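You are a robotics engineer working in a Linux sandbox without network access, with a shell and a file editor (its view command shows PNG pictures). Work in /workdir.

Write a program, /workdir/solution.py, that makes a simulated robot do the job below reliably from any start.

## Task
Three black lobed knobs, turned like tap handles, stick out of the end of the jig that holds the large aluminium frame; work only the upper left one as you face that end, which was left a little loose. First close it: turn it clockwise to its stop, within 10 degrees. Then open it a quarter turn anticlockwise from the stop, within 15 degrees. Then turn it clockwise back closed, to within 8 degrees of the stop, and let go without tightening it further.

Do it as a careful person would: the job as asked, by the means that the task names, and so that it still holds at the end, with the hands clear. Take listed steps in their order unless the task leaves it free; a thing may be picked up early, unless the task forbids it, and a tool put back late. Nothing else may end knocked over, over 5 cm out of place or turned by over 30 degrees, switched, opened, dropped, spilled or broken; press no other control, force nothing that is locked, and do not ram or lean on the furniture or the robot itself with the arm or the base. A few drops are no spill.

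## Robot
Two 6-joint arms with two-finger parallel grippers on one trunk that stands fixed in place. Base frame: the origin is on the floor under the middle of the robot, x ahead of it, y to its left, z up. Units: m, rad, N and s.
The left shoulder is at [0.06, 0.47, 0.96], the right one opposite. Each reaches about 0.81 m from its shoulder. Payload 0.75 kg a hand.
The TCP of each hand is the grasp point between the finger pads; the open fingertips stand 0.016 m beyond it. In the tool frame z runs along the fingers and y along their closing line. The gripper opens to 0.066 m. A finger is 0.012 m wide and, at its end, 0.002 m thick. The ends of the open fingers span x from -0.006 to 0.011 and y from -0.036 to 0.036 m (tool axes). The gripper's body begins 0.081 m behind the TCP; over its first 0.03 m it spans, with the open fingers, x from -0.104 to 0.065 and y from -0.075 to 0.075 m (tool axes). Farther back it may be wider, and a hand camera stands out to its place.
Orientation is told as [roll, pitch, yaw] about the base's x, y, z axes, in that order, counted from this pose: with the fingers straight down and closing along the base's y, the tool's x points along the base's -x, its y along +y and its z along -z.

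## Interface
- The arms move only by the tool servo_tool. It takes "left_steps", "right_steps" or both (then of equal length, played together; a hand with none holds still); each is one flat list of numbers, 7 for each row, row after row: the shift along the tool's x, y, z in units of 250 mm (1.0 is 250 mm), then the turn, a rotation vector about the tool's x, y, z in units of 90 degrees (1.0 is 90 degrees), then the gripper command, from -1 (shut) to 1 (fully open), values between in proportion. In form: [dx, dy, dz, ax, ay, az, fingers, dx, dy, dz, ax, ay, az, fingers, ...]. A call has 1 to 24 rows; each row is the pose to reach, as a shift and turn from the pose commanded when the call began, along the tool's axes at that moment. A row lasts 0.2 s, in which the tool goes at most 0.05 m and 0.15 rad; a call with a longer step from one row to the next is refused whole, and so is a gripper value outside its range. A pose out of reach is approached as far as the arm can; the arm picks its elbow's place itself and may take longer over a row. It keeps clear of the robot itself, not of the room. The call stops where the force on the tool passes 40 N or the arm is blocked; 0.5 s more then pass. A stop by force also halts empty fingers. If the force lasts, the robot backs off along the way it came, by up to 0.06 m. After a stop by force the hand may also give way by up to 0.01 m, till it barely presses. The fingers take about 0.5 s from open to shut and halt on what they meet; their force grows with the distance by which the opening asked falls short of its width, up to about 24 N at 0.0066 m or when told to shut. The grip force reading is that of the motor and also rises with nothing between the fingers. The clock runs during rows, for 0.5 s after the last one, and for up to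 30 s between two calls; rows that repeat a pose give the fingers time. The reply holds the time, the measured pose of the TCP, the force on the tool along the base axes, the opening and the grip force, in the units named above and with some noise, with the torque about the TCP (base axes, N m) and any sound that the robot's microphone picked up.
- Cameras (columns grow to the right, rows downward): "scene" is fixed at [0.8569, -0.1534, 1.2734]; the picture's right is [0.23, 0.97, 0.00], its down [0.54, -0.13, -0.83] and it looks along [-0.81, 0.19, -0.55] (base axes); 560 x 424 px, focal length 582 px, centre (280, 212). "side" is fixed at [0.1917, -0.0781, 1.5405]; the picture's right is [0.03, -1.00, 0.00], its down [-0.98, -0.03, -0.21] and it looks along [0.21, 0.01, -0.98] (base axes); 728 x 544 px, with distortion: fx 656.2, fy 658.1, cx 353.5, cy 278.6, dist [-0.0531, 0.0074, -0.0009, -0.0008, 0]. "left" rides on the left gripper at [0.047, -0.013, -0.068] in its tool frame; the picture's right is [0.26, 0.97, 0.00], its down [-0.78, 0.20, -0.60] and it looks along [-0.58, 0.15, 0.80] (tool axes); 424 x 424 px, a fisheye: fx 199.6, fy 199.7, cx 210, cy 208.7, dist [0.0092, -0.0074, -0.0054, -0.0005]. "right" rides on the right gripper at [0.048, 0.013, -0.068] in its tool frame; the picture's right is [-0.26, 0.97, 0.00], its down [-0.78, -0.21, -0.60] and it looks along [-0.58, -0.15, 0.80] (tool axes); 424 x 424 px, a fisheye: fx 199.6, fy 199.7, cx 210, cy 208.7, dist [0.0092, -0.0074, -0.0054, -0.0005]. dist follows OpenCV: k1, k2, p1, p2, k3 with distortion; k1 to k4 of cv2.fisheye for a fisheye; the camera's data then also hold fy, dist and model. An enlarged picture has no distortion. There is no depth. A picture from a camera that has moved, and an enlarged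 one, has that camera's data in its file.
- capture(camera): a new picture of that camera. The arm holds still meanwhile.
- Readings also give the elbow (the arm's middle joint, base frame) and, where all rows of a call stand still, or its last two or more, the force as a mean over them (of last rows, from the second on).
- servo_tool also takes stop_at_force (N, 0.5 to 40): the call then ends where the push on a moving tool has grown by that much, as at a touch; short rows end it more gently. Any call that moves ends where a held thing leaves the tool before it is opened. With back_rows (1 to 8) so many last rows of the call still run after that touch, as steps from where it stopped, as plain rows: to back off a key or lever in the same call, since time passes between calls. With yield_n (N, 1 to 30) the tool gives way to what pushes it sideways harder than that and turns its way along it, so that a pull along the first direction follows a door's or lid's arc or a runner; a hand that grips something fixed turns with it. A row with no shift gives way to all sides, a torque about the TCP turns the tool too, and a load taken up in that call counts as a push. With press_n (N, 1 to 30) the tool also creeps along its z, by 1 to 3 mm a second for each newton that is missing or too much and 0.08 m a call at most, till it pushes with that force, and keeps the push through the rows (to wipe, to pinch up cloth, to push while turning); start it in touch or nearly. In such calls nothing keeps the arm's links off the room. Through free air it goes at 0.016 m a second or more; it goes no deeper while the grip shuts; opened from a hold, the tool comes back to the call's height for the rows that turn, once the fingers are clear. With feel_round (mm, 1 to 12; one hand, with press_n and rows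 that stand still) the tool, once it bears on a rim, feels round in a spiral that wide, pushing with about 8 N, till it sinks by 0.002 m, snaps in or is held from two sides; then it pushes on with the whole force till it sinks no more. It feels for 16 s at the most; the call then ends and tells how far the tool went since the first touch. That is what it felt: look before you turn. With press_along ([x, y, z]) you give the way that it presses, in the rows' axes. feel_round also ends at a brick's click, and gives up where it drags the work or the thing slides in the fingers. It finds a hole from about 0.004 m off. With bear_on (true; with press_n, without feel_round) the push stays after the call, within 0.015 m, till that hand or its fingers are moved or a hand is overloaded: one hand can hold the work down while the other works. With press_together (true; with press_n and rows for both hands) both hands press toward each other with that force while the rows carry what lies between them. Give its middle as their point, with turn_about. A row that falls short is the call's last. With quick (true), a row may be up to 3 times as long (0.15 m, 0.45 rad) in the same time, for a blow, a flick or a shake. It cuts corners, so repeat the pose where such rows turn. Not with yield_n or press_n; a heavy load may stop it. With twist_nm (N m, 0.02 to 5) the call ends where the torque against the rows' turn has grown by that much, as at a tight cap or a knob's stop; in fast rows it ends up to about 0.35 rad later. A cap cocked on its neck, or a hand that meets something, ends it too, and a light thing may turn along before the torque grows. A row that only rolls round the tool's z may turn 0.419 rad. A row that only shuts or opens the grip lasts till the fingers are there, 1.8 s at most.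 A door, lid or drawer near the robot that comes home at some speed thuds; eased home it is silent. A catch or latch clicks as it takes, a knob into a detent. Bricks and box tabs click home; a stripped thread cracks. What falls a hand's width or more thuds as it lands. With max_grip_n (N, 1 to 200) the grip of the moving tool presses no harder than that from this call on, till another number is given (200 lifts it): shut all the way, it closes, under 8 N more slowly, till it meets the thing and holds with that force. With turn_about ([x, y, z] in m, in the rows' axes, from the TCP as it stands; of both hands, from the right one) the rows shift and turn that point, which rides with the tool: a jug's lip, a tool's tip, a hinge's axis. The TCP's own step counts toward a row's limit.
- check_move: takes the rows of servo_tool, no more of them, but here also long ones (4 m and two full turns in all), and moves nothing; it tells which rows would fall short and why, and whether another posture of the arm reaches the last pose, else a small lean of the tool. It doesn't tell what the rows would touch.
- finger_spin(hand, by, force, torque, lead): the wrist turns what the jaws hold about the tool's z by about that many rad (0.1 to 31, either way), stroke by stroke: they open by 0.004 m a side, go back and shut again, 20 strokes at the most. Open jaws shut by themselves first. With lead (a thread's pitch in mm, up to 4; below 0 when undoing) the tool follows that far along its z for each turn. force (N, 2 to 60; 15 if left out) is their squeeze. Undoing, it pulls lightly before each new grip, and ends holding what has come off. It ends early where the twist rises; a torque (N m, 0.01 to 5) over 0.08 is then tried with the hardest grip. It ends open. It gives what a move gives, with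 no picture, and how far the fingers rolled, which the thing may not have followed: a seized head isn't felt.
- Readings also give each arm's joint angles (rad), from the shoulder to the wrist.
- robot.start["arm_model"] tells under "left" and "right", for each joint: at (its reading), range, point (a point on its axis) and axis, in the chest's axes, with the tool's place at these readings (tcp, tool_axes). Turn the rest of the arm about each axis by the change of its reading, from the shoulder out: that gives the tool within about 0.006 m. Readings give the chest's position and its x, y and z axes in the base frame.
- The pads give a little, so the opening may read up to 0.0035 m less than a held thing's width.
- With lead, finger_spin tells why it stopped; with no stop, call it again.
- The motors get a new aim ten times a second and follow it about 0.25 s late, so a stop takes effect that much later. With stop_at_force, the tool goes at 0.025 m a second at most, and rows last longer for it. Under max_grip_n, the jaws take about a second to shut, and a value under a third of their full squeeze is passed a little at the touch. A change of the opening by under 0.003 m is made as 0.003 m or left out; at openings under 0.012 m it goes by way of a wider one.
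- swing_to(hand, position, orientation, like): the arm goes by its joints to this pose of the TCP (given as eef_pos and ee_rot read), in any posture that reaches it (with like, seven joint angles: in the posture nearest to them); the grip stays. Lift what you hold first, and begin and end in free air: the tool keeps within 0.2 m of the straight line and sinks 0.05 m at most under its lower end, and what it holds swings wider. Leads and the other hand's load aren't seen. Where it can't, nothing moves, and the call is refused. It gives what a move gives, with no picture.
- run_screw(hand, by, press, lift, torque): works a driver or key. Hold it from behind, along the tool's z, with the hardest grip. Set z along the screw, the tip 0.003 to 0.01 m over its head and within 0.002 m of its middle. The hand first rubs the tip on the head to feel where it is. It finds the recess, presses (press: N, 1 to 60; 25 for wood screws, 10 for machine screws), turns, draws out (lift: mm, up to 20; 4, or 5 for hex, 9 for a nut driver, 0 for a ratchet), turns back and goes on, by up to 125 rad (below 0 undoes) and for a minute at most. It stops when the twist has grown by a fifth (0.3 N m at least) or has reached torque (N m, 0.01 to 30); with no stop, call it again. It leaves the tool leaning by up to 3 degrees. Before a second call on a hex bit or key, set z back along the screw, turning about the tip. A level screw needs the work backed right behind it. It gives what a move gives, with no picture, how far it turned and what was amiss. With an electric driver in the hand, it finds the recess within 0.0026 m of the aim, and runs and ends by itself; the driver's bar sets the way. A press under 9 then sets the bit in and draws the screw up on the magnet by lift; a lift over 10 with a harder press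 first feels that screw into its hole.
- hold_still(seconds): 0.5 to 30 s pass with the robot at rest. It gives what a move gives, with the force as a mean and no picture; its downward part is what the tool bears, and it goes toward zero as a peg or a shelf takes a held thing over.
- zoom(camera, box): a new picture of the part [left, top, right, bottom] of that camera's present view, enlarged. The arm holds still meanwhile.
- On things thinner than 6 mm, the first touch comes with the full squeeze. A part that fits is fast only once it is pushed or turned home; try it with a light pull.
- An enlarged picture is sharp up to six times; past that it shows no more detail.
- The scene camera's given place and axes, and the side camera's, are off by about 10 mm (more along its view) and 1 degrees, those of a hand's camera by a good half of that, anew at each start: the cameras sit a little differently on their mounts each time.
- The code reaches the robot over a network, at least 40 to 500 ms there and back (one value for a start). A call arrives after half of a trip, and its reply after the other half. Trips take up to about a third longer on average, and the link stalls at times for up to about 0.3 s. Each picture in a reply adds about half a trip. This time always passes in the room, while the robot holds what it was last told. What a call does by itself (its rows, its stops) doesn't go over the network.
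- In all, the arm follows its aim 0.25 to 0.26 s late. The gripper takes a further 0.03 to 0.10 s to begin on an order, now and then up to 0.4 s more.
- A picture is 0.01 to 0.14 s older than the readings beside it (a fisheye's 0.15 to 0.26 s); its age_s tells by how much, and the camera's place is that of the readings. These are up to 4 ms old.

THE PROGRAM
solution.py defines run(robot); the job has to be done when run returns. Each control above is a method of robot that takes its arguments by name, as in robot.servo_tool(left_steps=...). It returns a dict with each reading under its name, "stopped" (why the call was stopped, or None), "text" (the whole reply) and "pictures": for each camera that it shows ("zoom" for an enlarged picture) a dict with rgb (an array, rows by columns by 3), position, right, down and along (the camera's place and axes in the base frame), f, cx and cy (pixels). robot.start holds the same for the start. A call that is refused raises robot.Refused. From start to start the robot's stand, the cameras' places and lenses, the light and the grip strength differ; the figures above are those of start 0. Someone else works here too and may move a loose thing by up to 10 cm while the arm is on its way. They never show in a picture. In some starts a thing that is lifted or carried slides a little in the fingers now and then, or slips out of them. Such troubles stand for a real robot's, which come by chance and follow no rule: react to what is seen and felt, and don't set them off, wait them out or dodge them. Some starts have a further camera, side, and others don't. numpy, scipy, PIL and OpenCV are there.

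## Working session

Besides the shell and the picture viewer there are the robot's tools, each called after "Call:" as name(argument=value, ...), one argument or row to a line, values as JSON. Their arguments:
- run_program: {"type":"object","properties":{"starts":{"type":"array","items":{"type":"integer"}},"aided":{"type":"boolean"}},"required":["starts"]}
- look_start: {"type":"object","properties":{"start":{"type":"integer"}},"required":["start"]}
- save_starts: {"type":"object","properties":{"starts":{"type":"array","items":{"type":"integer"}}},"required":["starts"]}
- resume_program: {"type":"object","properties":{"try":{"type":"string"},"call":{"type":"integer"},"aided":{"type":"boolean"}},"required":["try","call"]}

Start 0 reads:
time_s: 0.0
left_eef_pos: [0.4017, 0.1157, 0.9627]
left_ee_rot: [0.01, 0.009, 0.0]
left_ft_force: [-0.5, 0.5, 0.6]
left_wrist_torque: [-0.05, -0.04, -0.01]
left_finger_gap: 0.066
left_grasp_force: 0.1
left_joint angles: [0.805, 0.504, 0.0, 1.173, 0.0, 1.48, 0.803]
left_elbow: [0.1969, 0.3279, 1.194]
right_eef_pos: [0.3759, -0.1838, 1.0033]
right_ee_rot: [-0.009, 0.007, 0.002]
right_ft_force: [0.2, 1.0, -0.3]
right_wrist_torque: [-0.01, 0.06, -0.02]
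right_finger_gap: 0.066
right_grasp_force: 0.0
right_joint angles: [0.737, 0.244, 0.0, 1.44, 0.0, 1.47, 0.735]
right_elbow: [0.156, -0.3829, 1.2369]
chest position: [0.0001, -0.0001, 0.9597]
chest axes: [[1.0, 0.0, 0.0], [0.0, 1.0, 0.0], [0.0, 0.0, 1.0]]
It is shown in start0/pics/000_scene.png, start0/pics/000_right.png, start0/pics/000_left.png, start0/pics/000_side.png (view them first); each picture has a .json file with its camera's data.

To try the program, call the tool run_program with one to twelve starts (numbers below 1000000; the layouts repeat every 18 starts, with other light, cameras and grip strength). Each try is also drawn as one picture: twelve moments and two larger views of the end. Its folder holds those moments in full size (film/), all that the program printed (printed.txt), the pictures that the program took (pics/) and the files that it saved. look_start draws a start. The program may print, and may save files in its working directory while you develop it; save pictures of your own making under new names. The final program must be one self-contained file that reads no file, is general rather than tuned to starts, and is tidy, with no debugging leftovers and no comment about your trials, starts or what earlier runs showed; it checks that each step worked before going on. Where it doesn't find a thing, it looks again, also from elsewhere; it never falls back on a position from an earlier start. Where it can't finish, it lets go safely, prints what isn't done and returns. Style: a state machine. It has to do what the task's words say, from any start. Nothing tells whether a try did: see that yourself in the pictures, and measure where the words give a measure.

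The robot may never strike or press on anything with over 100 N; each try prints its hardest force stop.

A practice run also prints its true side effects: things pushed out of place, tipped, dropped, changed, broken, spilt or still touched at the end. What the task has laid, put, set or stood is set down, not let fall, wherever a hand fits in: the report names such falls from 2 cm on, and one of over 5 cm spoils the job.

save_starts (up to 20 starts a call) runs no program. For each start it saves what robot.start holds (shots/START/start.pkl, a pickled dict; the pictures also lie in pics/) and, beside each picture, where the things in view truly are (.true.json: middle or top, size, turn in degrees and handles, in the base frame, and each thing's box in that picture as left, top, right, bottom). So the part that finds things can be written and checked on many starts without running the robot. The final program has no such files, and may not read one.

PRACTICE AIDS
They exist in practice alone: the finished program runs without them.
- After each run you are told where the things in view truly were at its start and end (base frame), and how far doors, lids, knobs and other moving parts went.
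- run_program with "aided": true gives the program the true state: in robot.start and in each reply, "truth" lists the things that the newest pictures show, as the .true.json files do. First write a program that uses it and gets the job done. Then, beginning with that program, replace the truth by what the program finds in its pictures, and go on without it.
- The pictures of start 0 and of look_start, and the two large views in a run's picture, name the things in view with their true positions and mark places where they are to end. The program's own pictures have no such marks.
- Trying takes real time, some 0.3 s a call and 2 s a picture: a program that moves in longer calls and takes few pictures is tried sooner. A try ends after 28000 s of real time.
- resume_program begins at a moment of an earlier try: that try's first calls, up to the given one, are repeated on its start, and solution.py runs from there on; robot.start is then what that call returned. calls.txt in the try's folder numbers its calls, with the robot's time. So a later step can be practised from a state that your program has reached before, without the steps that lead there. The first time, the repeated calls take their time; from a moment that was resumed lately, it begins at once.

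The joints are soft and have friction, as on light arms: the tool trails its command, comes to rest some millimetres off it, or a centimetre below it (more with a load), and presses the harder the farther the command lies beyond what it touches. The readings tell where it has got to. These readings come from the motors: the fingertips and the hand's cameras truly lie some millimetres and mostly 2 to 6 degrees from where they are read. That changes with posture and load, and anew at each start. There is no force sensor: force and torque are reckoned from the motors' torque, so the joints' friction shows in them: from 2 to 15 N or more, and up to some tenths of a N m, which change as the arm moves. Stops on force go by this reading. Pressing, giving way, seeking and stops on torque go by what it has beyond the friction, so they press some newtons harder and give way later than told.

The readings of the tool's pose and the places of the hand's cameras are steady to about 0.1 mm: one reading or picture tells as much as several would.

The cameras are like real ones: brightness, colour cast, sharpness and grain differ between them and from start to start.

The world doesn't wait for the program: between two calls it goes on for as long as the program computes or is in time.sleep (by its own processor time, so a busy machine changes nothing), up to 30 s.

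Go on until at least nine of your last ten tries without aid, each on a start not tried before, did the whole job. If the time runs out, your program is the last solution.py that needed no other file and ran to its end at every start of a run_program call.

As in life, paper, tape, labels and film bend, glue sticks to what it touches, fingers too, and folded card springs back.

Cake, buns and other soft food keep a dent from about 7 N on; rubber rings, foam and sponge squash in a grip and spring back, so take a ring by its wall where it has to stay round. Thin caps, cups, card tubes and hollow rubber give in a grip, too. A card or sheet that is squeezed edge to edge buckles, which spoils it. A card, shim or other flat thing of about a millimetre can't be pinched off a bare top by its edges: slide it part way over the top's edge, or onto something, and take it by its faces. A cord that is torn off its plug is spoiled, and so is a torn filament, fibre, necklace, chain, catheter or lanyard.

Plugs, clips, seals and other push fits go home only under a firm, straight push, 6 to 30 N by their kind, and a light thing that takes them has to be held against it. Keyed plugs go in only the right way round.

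```bash
cd /workdir; ls -laR . | head -50; cat start0/pics/*.json; nproc; python3 -c "import cv2, scipy, numpy; print(cv2.__version__, scipy.__version__, numpy.__version__)"
```

```text
.:
total 16
drwxr-xr-x  4 agent agent 4096 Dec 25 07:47 .
drwxr-xr-x 22 root  root  4096 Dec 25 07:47 ..
drwxr-xr-x  2 agent agent 4096 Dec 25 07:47 pics
drwxr-xr-x  3 agent agent 4096 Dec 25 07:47 start0

./pics:
total 8
drwxr-xr-x 2 agent agent 4096 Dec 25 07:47 .
drwxr-xr-x 4 agent agent 4096 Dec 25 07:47 ..

./start0:
total 12
drwxr-xr-x 3 agent agent 4096 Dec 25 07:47 .
drwxr-xr-x 4 agent agent 4096 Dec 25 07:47 ..
drwxr-xr-x 2 agent agent 4096 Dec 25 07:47 pics

./start0/pics:
total 1288
drwxr-xr-x 2 agent agent   4096 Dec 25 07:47 .
drwxr-xr-x 3 agent agent   4096 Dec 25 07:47 ..
-rw-r--r-- 1 agent agent    274 Jan  1  1970 000_left.json
-rw-r--r-- 1 agent agent 264571 Jan  1  1970 000_left.png
-rw-r--r-- 1 agent agent    277 Jan  1  1970 000_right.json
-rw-r--r-- 1 agent agent 218902 Jan  1  1970 000_right.png
-rw-r--r-- 1 agent agent    197 Jan  1  1970 000_scene.json
-rw-r--r-- 1 agent agent 327957 Jan  1  1970 000_scene.png
-rw-r--r-- 1 agent agent    278 Jan  1  1970 000_side.json
-rw-r--r-- 1 agent agent 472245 Jan  1  1970 000_side.png
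{"position": [0.3545, 0.1026, 1.0303], "right": [-0.2547, 0.967, 0.0129], "down": [0.7815, 0.1979, 0.5917], "along": [0.5696, 0.1608, -0.806], "f": 199.6, "cx": 210.0, "cy": 208.7, "fy": 199.7, "dist": [0.0092, -0.0074, -0.0054, -0.0005], "model": "fisheye", "age_s": 0.182}{"position": [0.3288, -0.1713, 1.0716], "right": [0.2557, 0.9667, -0.0093], "down": [0.78, -0.2005, 0.5929], "along": [0.5712, -0.1589, -0.8053], "f": 199.6, "cx": 210.0, "cy": 208.7, "fy": 199.7, "dist": [0.0092, -0.0074, -0.0054, -0.0005], "model": "fisheye", "age_s": 0.203}{"position": [0.8569, -0.1534, 1.2734], "right": [0.2295, 0.9733, 0.0], "down": [0.5366, -0.1265, -0.8343], "along": [-0.812, 0.1915, -0.5513], "f": 582.5, "cx": 280.0, "cy": 212.0, "age_s": 0.025}{"position": [0.1917, -0.0781, 1.5405], "right": [0.032, -0.9995, 0.0], "down": [-0.9766, -0.0312, -0.2127], "along": [0.2126, 0.0068, -0.9771], "f": 656.2, "cx": 353.5, "cy": 278.6, "fy": 658.1, "dist": [-0.0531, 0.0074, -0.0009, -0.0008, 0], "model": "radial", "age_s": 0.052}2
4.12.0 1.16.1 2.3.5
```

View /workdir/start0/pics/000_scene.png

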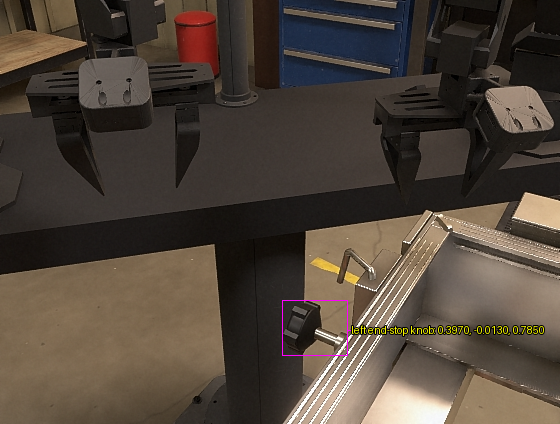

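View /workdir/start0/pics/000_side.png

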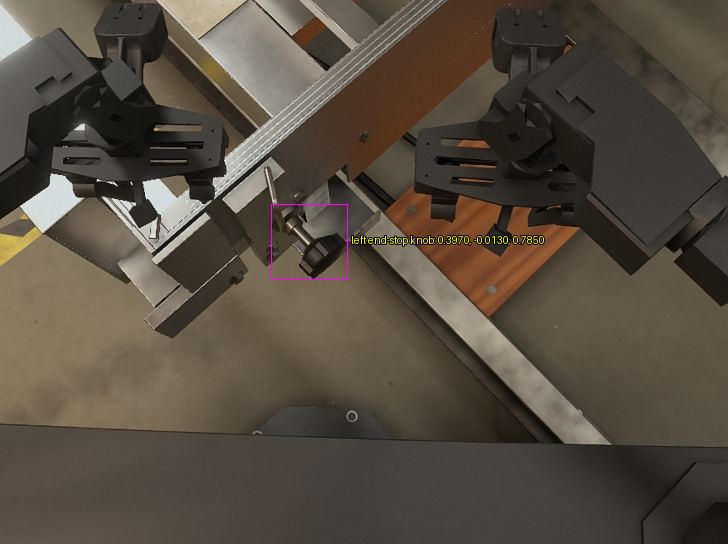

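View /workdir/start0/pics/000_left.png

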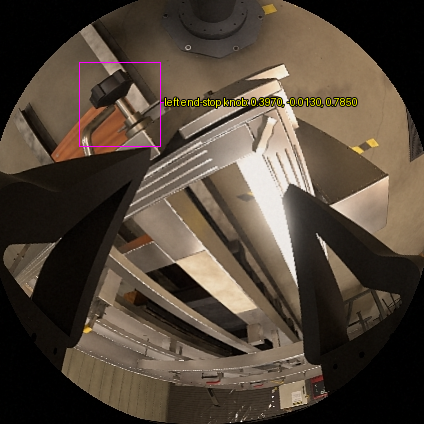

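View /workdir/start0/pics/000_right.png

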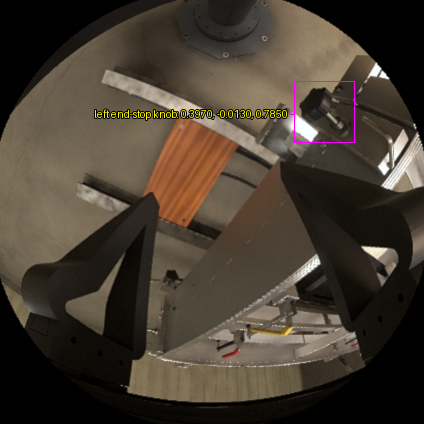

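Call:
save_starts(
  starts=[0,1,2,3,4,5,6,7,8,9,10,11,12,13,14,15,16,17],
)

```text
shots/0: start.pkl, pics/000_scene.true.json, pics/000_right.true.json, pics/000_left.true.json, pics/000_side.true.json
shots/1: start.pkl, pics/000_scene.true.json, pics/000_right.true.json, pics/000_left.true.json, pics/000_side.true.json
shots/2: start.pkl, pics/000_scene.true.json, pics/000_right.true.json, pics/000_left.true.json, pics/000_side.true.json
shots/3: start.pkl, pics/000_scene.true.json, pics/000_right.true.json, pics/000_left.true.json, pics/000_side.true.json
shots/4: start.pkl, pics/000_scene.true.json, pics/000_right.true.json, pics/000_left.true.json, pics/000_side.true.json
shots/5: start.pkl, pics/000_scene.true.json, pics/000_right.true.json, pics/000_left.true.json, pics/000_side.true.json
shots/6: start.pkl, pics/000_scene.true.json, pics/000_right.true.json, pics/000_left.true.json, pics/000_side.true.json
shots/7: start.pkl, pics/000_scene.true.json, pics/000_right.true.json, pics/000_left.true.json, pics/000_side.true.json
shots/8: start.pkl, pics/000_scene.true.json, pics/000_right.true.json, pics/000_left.true.json, pics/000_side.true.json
shots/9: start.pkl, pics/000_scene.true.json, pics/000_right.true.json, pics/000_left.true.json, pics/000_side.true.json
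shots/10: start.pkl, pics/000_scene.true.json, pics/000_right.true.json, pics/000_left.true.json, pics/000_side.true.json
shots/11: start.pkl, pics/000_scene.true.json, pics/000_right.true.json, pics/000_left.true.json, pics/000_side.true.json
shots/12: start.pkl, pics/000_scene.true.json, pics/000_right.true.json, pics/000_left.true.json, pics/000_side.true.json
shots/13: start.pkl, pics/000_scene.true.json, pics/000_right.true.json, pics/000_left.true.json, pics/000_side.true.json
shots/14: start.pkl, pics/000_scene.true.json, pics/000_right.true.json, pics/000_left.true.json, pics/000_side.true.json
shots/15: start.pkl, pics/000_scene.true.json, pics/000_right.true.json, pics/000_left.true.json, pics/000_side.true.json
shots/16: start.pkl, pics/000_scene.true.json, pics/000_right.true.json, pics/000_left.true.json, pics/000_side.true.json
shots/17: start.pkl, pics/000_scene.true.json, pics/000_right.true.json, pics/000_left.true.json, pics/000_side.true.json
```

```bash
cd /workdir; ls shots/0 shots/0/pics; cat shots/0/pics/*.true.json; python3 -c "
import pickle
s=pickle.load(open('shots/0/start.pkl','rb'))
for k,v in s.items():
    if k=='pictures':
        for c,p in v.items(): print(c,{a:(b if a!='rgb' else b.shape) for a,b in p.items()})
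    else: print(k,':',v)
"
```

```text
shots/0:
pics
start.pkl

shots/0/pics:
000_left.json
000_left.png
000_left.true.json
000_right.json
000_right.png
000_right.true.json
000_scene.json
000_scene.png
000_scene.true.json
000_side.json
000_side.png
000_side.true.json
{"time_s": 0.0, "things": [{"name": "left end-stop knob", "centre": [0.397, -0.013, 0.785], "handles": [[0.385, -0.025, 0.785]], "moves": "turns", "axis": [0.71, 0.71, 0.0], "pivot": [0.434, 0.024, 0.785], "now": 315.0, "shut_open": [0.0, 360.0], "box": [79, 62, 160, 146]}]}{"time_s": 0.0, "things": [{"name": "left end-stop knob", "centre": [0.397, -0.013, 0.785], "handles": [[0.385, -0.025, 0.785]], "moves": "turns", "axis": [0.71, 0.71, 0.0], "pivot": [0.434, 0.024, 0.785], "now": 315.0, "shut_open": [0.0, 360.0], "box": [294, 81, 354, 142]}]}{"time_s": 0.0, "things": [{"name": "left end-stop knob", "centre": [0.397, -0.013, 0.785], "handles": [[0.385, -0.025, 0.785]], "moves": "turns", "axis": [0.71, 0.71, 0.0], "pivot": [0.434, 0.024, 0.785], "now": 315.0, "shut_open": [0.0, 360.0], "box": [282, 300, 347, 355]}]}{"time_s": 0.0, "things": [{"name": "left end-stop knob", "centre": [0.397, -0.013, 0.785], "handles": [[0.385, -0.025, 0.785]], "moves": "turns", "axis": [0.71, 0.71, 0.0], "pivot": [0.434, 0.024, 0.785], "now": 315.0, "shut_open": [0.0, 360.0], "box": [271, 204, 347, 279]}]}stopped : None
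text : time_s: 0.0
left_eef_pos: [0.4017, 0.1157, 0.9627]
left_ee_rot: [0.01, 0.009, 0.0]
left_ft_force: [-0.5, 0.5, 0.6]
left_wrist_torque: [-0.05, -0.04, -0.01]
left_finger_gap: 0.066
left_grasp_force: 0.1
left_joint angles: [0.805, 0.504, 0.0, 1.173, 0.0, 1.48, 0.803]
left_elbow: [0.1969, 0.3279, 1.194]
right_eef_pos: [0.3759, -0.1838, 1.0033]
right_ee_rot: [-0.009, 0.007, 0.002]
right_ft_force: [0.2, 1.0, -0.3]
right_wrist_torque: [-0.01, 0.06, -0.02]
right_finger_gap: 0.066
right_grasp_force: 0.0
right_joint angles: [0.737, 0.244, 0.0, 1.44, 0.0, 1.47, 0.735]
right_elbow: [0.156, -0.3829, 1.2369]
chest position: [0.0001, -0.0001, 0.9597]
chest axes: [[1.0, 0.0, 0.0], [0.0, 1.0, 0.0], [0.0, 0.0, 1.0]]
time_s : 0.0
left_eef_pos : [0.4017, 0.1157, 0.9627]
left_ee_rot : [0.01, 0.009, 0.0]
left_ft_force : [-0.5, 0.5, 0.6]
left_wrist_torque : [-0.05, -0.04, -0.01]
left_finger_gap : 0.066
left_grasp_force : 0.1
left_joint angles : [0.805, 0.504, 0.0, 1.173, 0.0, 1.48, 0.803]
left_elbow : [0.1969, 0.3279, 1.194]
right_eef_pos : [0.3759, -0.1838, 1.0033]
right_ee_rot : [-0.009, 0.007, 0.002]
right_ft_force : [0.2, 1.0, -0.3]
right_wrist_torque : [-0.01, 0.06, -0.02]
right_finger_gap : 0.066
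right_grasp_force : 0.0
right_joint angles : [0.737, 0.244, 0.0, 1.44, 0.0, 1.47, 0.735]
right_elbow : [0.156, -0.3829, 1.2369]
chest position : [0.0001, -0.0001, 0.9597]
chest axes : [[1.0, 0.0, 0.0], [0.0, 1.0, 0.0], [0.0, 0.0, 1.0]]
scene {'position': array([ 0.8569, -0.1534,  1.2734]), 'right': array([0.2295, 0.9733, 0.    ]), 'down': array([ 0.5366, -0.1265, -0.8343]), 'along': array([-0.812 ,  0.1915, -0.5513]), 'f': 582.5, 'cx': 280.0, 'cy': 212.0, 'age_s': 0.025, 'rgb': (424, 560, 3)}
right {'position': array([ 0.3288, -0.1713,  1.0716]), 'right': array([ 0.2557,  0.9667, -0.0093]), 'down': array([ 0.78  , -0.2005,  0.5929]), 'along': array([ 0.5712, -0.1589, -0.8053]), 'f': 199.6, 'cx': 210.0, 'cy': 208.7, 'fy': 199.7, 'dist': array([ 0.0092, -0.0074, -0.0054, -0.0005]), 'model': 'fisheye', 'age_s': 0.203, 'rgb': (424, 424, 3)}
left {'position': array([0.3545, 0.1026, 1.0303]), 'right': array([-0.2547,  0.967 ,  0.0129]), 'down': array([0.7815, 0.1979, 0.5917]), 'along': array([ 0.5696,  0.1608, -0.806 ]), 'f': 199.6, 'cx': 210.0, 'cy': 208.7, 'fy': 199.7, 'dist': array([ 0.0092, -0.0074, -0.0054, -0.0005]), 'model': 'fisheye', 'age_s': 0.182, 'rgb': (424, 424, 3)}
side {'position': array([ 0.1917, -0.0781,  1.5405]), 'right': array([ 0.032 , -0.9995,  0.    ]), 'down': array([-0.9766, -0.0312, -0.2127]), 'along': array([ 0.2126,  0.0068, -0.9771]), 'f': 656.2, 'cx': 353.5, 'cy': 278.6, 'fy': 658.1, 'dist': array([-0.0531,  0.0074, -0.0009, -0.0008,  0.    ]), 'model': 'radial', 'age_s': 0.052, 'rgb': (544, 728, 3)}
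arm_model : {'left': {'at': [0.8039, 0.50405, 0.0, 1.17234, -0.00035, 1.47986, 0.8025], 'range': [[-3.05433, 3.05433], [-1.81514, 1.22173], [0.0, 0.0], [0.03491, 3.10669], [-3.05433, 3.05433], [-1.8326, 2.19911], [-3.05433, 3.05433]], 'point': [[0.06, 0.47, -0.048], [0.06, 0.47, 0.0], [0.06, 0.47, 0.0], [0.1967, 0.3281, 0.2339], [0.3347, 0.1849, 0.2128], [0.4037, 0.1133, 0.2023], [0.4027, 0.1144, 0.0976]], 'axis': [[0.0, 0.0, -1.0], [0.7201, 0.6939, 0.0], [0.0, 0.0, 0.0], [0.7201, 0.6939, 0.0], [-0.69, 0.716, 0.1054], [0.7201, 0.6939, 0.0003], [0.01, -0.0107, 0.9999]], 'slides': [False, False, False, False, False, False, False], 'tcp': [0.4018, 0.1155, 0.0026], 'tool_axes': [[-1.0, 0.0006, 0.0092], [0.0007, 0.9999, 0.0107], [-0.0092, 0.0107, -0.9999]]}, 'right': {'at': [0.73653, 0.24365, 0.0, 1.44007, -0.00087, 1.46904, 0.73478], 'range': [[-3.05433, 3.05433], [-1.81514, 1.22173], [0.0, 0.0], [0.03491, 3.10669], [-3.05433, 3.05433], [-1.8326, 2.19911], [-3.05433, 3.05433]], 'point': [[0.06, -0.47, -0.048], [0.06, -0.47, 0.0], [0.06, -0.47, 0.0], [0.1564, -0.3826, 0.2768], [0.3036, -0.2491, 0.2542], [0.3772, -0.1823, 0.243], [0.3764, -0.1832, 0.1382]], 'axis': [[0.0, 0.0, 1.0], [-0.6718, 0.7408, 0.0], [0.0, 0.0, 0.0], [-0.6718, 0.7408, 0.0], [0.736, 0.6675, -0.1127], [-0.6718, 0.7407, -0.0008], [-0.0077, -0.008, -0.9999]], 'slides': [False, False, False, False, False, False, False], 'tcp': [0.3758, -0.1839, 0.0432], 'tool_axes': [[-1.0, -0.0011, 0.0069], [-0.0011, 1.0, -0.008], [-0.0069, -0.008, -0.9999]]}}
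```

```bash
cd /workdir; python3 -c "
import pickle,json,numpy as np,glob
np.set_printoptions(precision=3,suppress=True,linewidth=200)
for i in range(18):
    s=pickle.load(open(f'shots/{i}/start.pkl','rb'))
    t={}
    for c in s['pictures']:
        th=json.load(open(f'shots/{i}/pics/000_{c}.true.json'))['things']
        t[c]=th
    a=[x for v in t.values() for x in v][0]
    print(i,a['centre'],a['handles'],a['axis'],a['pivot'],a['now'],a['shut_open'],{c:[x['box'] for x in v] for c,v in t.items()})
    print('    ',s['left_eef_pos'],s['right_eef_pos'],s['chest position'],s['pictures']['scene']['position'],s['pictures']['scene']['along'],s['pictures']['scene']['f'],s['pictures']['side']['position'] if 'side' in s['pictures'] else None)
"
python3 -c "
from PIL import Image
import pickle
for cam,W,H in (('scene',560,424),('side',728,544),('left',424,424),('right',424,424)):
  for part in range(2):
    im=Image.new('RGB',(W*3,H*3))
    for k in range(9):
        i=part*9+k
        s=pickle.load(open(f'/workdir/shots/{i}/start.pkl','rb'))
        if cam in s['pictures']:
            im.paste(Image.fromarray(s['pictures'][cam]['rgb']).resize((W,H)),((k%3)*W,(k//3)*H))
    im.save(f'/workdir/pics/m_{cam}_{part}.png')
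"
```

```text
0 [0.397, -0.013, 0.785] [[0.385, -0.025, 0.785]] [0.71, 0.71, 0.0] [0.434, 0.024, 0.785] 315.0 [0.0, 360.0] {'scene': [[282, 300, 347, 355]], 'right': [[294, 81, 354, 142]], 'left': [[79, 62, 160, 146]], 'side': [[271, 204, 347, 279]]}
     [0.4017, 0.1157, 0.9627] [0.3759, -0.1838, 1.0033] [0.0001, -0.0001, 0.9597] [ 0.857 -0.153  1.273] [-0.812  0.192 -0.551] 582.5 [ 0.192 -0.078  1.54 ]
1 [0.468, 0.058, 0.785] [[0.455, 0.045, 0.785]] [0.71, 0.71, 0.0] [0.505, 0.095, 0.785] 315.0 [0.0, 360.0] {'scene': [[272, 322, 335, 408]], 'right': [[317, 158, 343, 173]], 'left': [[115, 146, 156, 213]], 'side': [[354, 207, 399, 266]]}
     [0.381, 0.1719, 0.9232] [0.3308, -0.1266, 0.9855] [0.0, -0.0001, 0.96] [0.701 0.063 1.407] [-0.57  -0.068 -0.819] 582.5 [ 0.094 -0.124  1.825]
2 [0.468, -0.013, 0.785] [[0.455, -0.025, 0.785]] [0.71, 0.71, 0.0] [0.505, 0.024, 0.785] 315.0 [0.0, 360.0] {'scene': [[259, 317, 339, 389]], 'right': [[302, 127, 348, 157]], 'left': [[64, 139, 108, 176]], 'side': [[267, 251, 311, 307]]}
     [0.3994, 0.1228, 0.9297] [0.3863, -0.159, 0.9546] [-0.0, 0.0, 0.9599] [ 0.863 -0.172  1.242] [-0.791  0.247 -0.559] 582.5 [0.192 0.15  1.476]
3 [0.433, -0.048, 0.785] [[0.42, -0.061, 0.785]] [0.71, 0.71, 0.0] [0.47, -0.011, 0.785] 315.0 [0.0, 360.0] {'scene': [[300, 298, 347, 341]], 'right': [[346, 42, 408, 118]], 'left': [[62, 128, 101, 168]], 'side': [[260, 219, 337, 293]]}
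     [0.333, 0.1202, 0.9942] [0.4788, -0.3562, 1.0043] [-0.0002, -0.0, 0.96] [0.849 0.03  1.436] [-0.662 -0.222 -0.716] 582.5 [ 0.141 -0.095  1.564]
4 [0.397, -0.013, 0.785] [[0.385, -0.025, 0.785]] [0.71, 0.71, 0.0] [0.434, 0.024, 0.785] 315.0 [0.0, 360.0] {'scene': [[244, 303, 316, 362]], 'right': [[297, 75, 361, 144]], 'left': [[64, 77, 133, 145]], 'side': [[204, 273, 281, 328]]}
     [0.3844, 0.165, 0.985] [0.381, -0.172, 0.9876] [0.0001, -0.0001, 0.9599] [ 0.821 -0.246  1.295] [-0.733  0.369 -0.572] 582.5 [0.204 0.054 1.548]
5 [0.468, 0.058, 0.785] [[0.455, 0.045, 0.785]] [0.71, 0.71, 0.0] [0.505, 0.095, 0.785] 315.0 [0.0, 360.0] {'scene': [[296, 288, 374, 346]], 'right': [[337, 109, 396, 174]], 'left': [[11, 115, 82, 181]], 'side': [[262, 398, 321, 477]]}
     [0.4081, 0.2569, 0.9287] [0.3978, -0.1282, 0.9449] [0.0, 0.0002, 0.9601] [ 0.864 -0.248  1.228] [-0.733  0.454 -0.506] 582.5 [0.484 0.165 1.535]
6 [0.468, -0.013, 0.785] [[0.455, -0.025, 0.785]] [0.71, 0.71, 0.0] [0.505, 0.024, 0.785] 315.0 [0.0, 360.0] {'scene': [[292, 315, 341, 370]], 'right': [[340, 104, 399, 180]], 'left': [[76, 122, 145, 192]], 'side': [[284, 149, 368, 227]]}
     [0.4033, 0.1097, 0.9339] [0.4317, -0.2107, 0.9376] [0.0, 0.0001, 0.96] [ 0.928 -0.044  1.254] [-0.839 -0.022 -0.544] 582.5 [ 0.263 -0.009  1.533]
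7 [0.433, -0.048, 0.785] [[0.42, -0.061, 0.785]] [0.71, 0.71, 0.0] [0.47, -0.011, 0.785] 315.0 [0.0, 360.0] {'scene': [[265, 313, 325, 373]], 'right': [[298, 115, 358, 161]], 'left': [[65, 80, 146, 158]], 'side': [[352, 133, 427, 220]]}
     [0.4097, 0.0826, 0.9482] [0.3692, -0.1959, 0.9552] [0.0001, -0.0, 0.9602] [ 0.876 -0.154  1.224] [-0.84   0.162 -0.518] 582.5 [ 0.266 -0.057  1.531]
8 [0.397, -0.013, 0.785] [[0.385, -0.025, 0.785]] [0.71, 0.71, 0.0] [0.434, 0.024, 0.785] 315.0 [0.0, 360.0] {'scene': [[187, 285, 254, 335]], 'right': [[298, 71, 374, 156]], 'left': [[75, 118, 113, 154]], 'side': [[429, 285, 491, 369]]}
     [0.3242, 0.1433, 1.0127] [0.382, -0.1686, 0.9273] [0.0, 0.0001, 0.96] [-0.023  0.394  1.243] [ 0.54  -0.687 -0.486] 582.5 [ 0.199 -0.148  1.522]Traceback (most recent call last):
  File "<string>", line 11, in <module>
    print(i,a['centre'],a['handles'],a['axis'],a['pivot'],a['now'],a['shut_open'],{c:[x['box'] for x in v] for c,v in t.items()})
                                                                                      ~^^^^^^^
KeyError: 'box'
```

```bash
cd /workdir; python3 -c "
import pickle,json,numpy as np,glob
np.set_printoptions(precision=3,suppress=True,linewidth=200)
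for i in range(9,18):
    s=pickle.load(open(f'shots/{i}/start.pkl','rb'))
    t={}
    for c in s['pictures']:
        th=json.load(open(f'shots/{i}/pics/000_{c}.true.json'))['things']
        t[c]=th
    a=[x for v in t.values() for x in v][0]
    print(i,a['centre'],a['handles'],a['axis'],a['pivot'],a['now'],a['shut_open'],{c:[x.get('box') for x in v] for c,v in t.items()})
    print('    ',s['left_eef_pos'],s['right_eef_pos'],s['chest position'],s['pictures']['scene']['position'],s['pictures']['scene']['along'],s['pictures']['scene']['f'],s['pictures']['side']['position'] if 'side' in s['pictures'] else None)
"
```

```text
9 [0.468, 0.058, 0.785] [[0.455, 0.045, 0.785]] [0.71, 0.71, 0.0] [0.505, 0.095, 0.785] 315.0 [0.0, 360.0] {'scene': [[270, 328, 355, 395]], 'right': [None], 'left': [[80, 140, 115, 170]], 'side': [[193, 257, 275, 316]]}
     [0.3588, 0.2146, 0.973] [0.3395, -0.0994, 0.9793] [-0.0001, 0.0001, 0.9601] [ 0.867 -0.073  1.2  ] [-0.832  0.197 -0.519] 582.5 [0.118 0.149 1.47 ]
10 [0.468, -0.013, 0.785] [[0.455, -0.025, 0.785]] [0.71, 0.71, 0.0] [0.505, 0.024, 0.785] 315.0 [0.0, 360.0] {'scene': [[300, 299, 372, 373]], 'right': [[341, 111, 394, 169]], 'left': [None], 'side': [[219, 259, 298, 315]]}
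     [0.3247, 0.1405, 1.0001] [0.4147, -0.2325, 0.9384] [-0.0002, 0.0, 0.9599] [ 0.851 -0.118  1.334] [-0.746  0.094 -0.659] 582.5 [0.167 0.109 1.502]
11 [0.433, -0.048, 0.785] [[0.42, -0.061, 0.785]] [0.71, 0.71, 0.0] [0.47, -0.011, 0.785] 315.0 [0.0, 360.0] {'scene': [[301, 305, 377, 371]], 'right': [[309, 89, 365, 148]], 'left': [[97, 135, 142, 178]], 'side': [[223, 137, 308, 219]]}
     [0.3434, 0.0859, 1.0075] [0.3979, -0.2527, 0.9967] [-0.0, 0.0001, 0.9599] [ 0.84  -0.27   1.281] [-0.772  0.274 -0.573] 582.5 [ 0.244 -0.137  1.54 ]
12 [0.468, -0.013, 0.785] [[0.455, -0.025, 0.785]] [0.71, 0.71, 0.0] [0.505, 0.024, 0.785] 315.0 [0.0, 360.0] {'scene': [[320, 301, 396, 357]], 'right': [[318, 105, 380, 175]], 'left': [[83, 120, 129, 166]], 'side': [[360, 202, 418, 284]]}
     [0.3987, 0.1256, 0.9563] [0.4253, -0.1945, 0.9291] [0.0, 0.0, 0.9601] [ 0.772 -0.334  1.31 ] [-0.62   0.476 -0.623] 582.5 [ 0.22  -0.174  1.503]
13 [0.433, -0.048, 0.785] [[0.42, -0.061, 0.785]] [0.71, 0.71, 0.0] [0.47, -0.011, 0.785] 315.0 [0.0, 360.0] {'scene': [[308, 279, 377, 329]], 'right': [[345, 68, 407, 148]], 'left': [[52, 93, 135, 172]], 'side': [[214, 158, 295, 239]]}
     [0.4053, 0.1003, 0.9257] [0.4142, -0.2931, 0.9508] [-0.0001, 0.0, 0.9601] [ 0.717 -0.491  1.298] [-0.542  0.624 -0.564] 582.5 [ 0.18  -0.152  1.536]
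14 [0.468, -0.013, 0.785] [[0.455, -0.025, 0.785]] [0.71, 0.71, 0.0] [0.505, 0.024, 0.785] 315.0 [0.0, 360.0] {'scene': [[335, 302, 407, 353]], 'right': [[325, 108, 376, 153]], 'left': [[61, 136, 98, 171]], 'side': [[275, 187, 357, 259]]}
     [0.3944, 0.1384, 0.9515] [0.3896, -0.2195, 1.0014] [-0.0, -0.0001, 0.96] [ 0.656 -0.325  1.421] [-0.462  0.447 -0.766] 582.5 [0.18  0.011 1.524]
15 [0.433, -0.048, 0.785] [[0.42, -0.061, 0.785]] [0.71, 0.71, 0.0] [0.47, -0.011, 0.785] 315.0 [0.0, 360.0] {'scene': [[171, 276, 236, 325]], 'right': [[301, 94, 357, 151]], 'left': [[86, 92, 157, 161]], 'side': [[310, 409, 398, 498]]}
     [0.4103, 0.0764, 0.9594] [0.385, -0.2404, 1.0019] [-0.0001, 0.0, 0.9601] [0.103 0.355 1.345] [ 0.384 -0.693 -0.61 ] 582.5 [ 0.49  -0.053  1.546]
16 [0.468, -0.013, 0.785] [[0.455, -0.025, 0.785]] [0.71, 0.71, 0.0] [0.505, 0.024, 0.785] 315.0 [0.0, 360.0] {'scene': [[308, 302, 386, 365]], 'right': [[344, 87, 410, 172]], 'left': [[88, 148, 108, 158]], 'side': [[345, 194, 410, 277]]}
     [0.3258, 0.1388, 0.9957] [0.4369, -0.2023, 0.9202] [0.0, -0.0002, 0.96] [ 0.91  -0.217  1.214] [-0.831  0.259 -0.491] 582.5 [ 0.174 -0.131  1.515]
17 [0.433, -0.048, 0.785] [[0.42, -0.061, 0.785]] [0.71, 0.71, 0.0] [0.47, -0.011, 0.785] 315.0 [0.0, 360.0] {'scene': [[326, 272, 394, 322]], 'right': [[344, 19, 417, 108]], 'left': [[60, 88, 144, 173]], 'side': [[228, 207, 300, 279]]}
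     [0.4075, 0.0905, 0.9213] [0.4916, -0.3301, 0.9478] [0.0001, 0.0001, 0.96] [ 0.923 -0.438  1.247] [-0.769  0.451 -0.452] 582.5 [ 0.248 -0.158  1.585]
```

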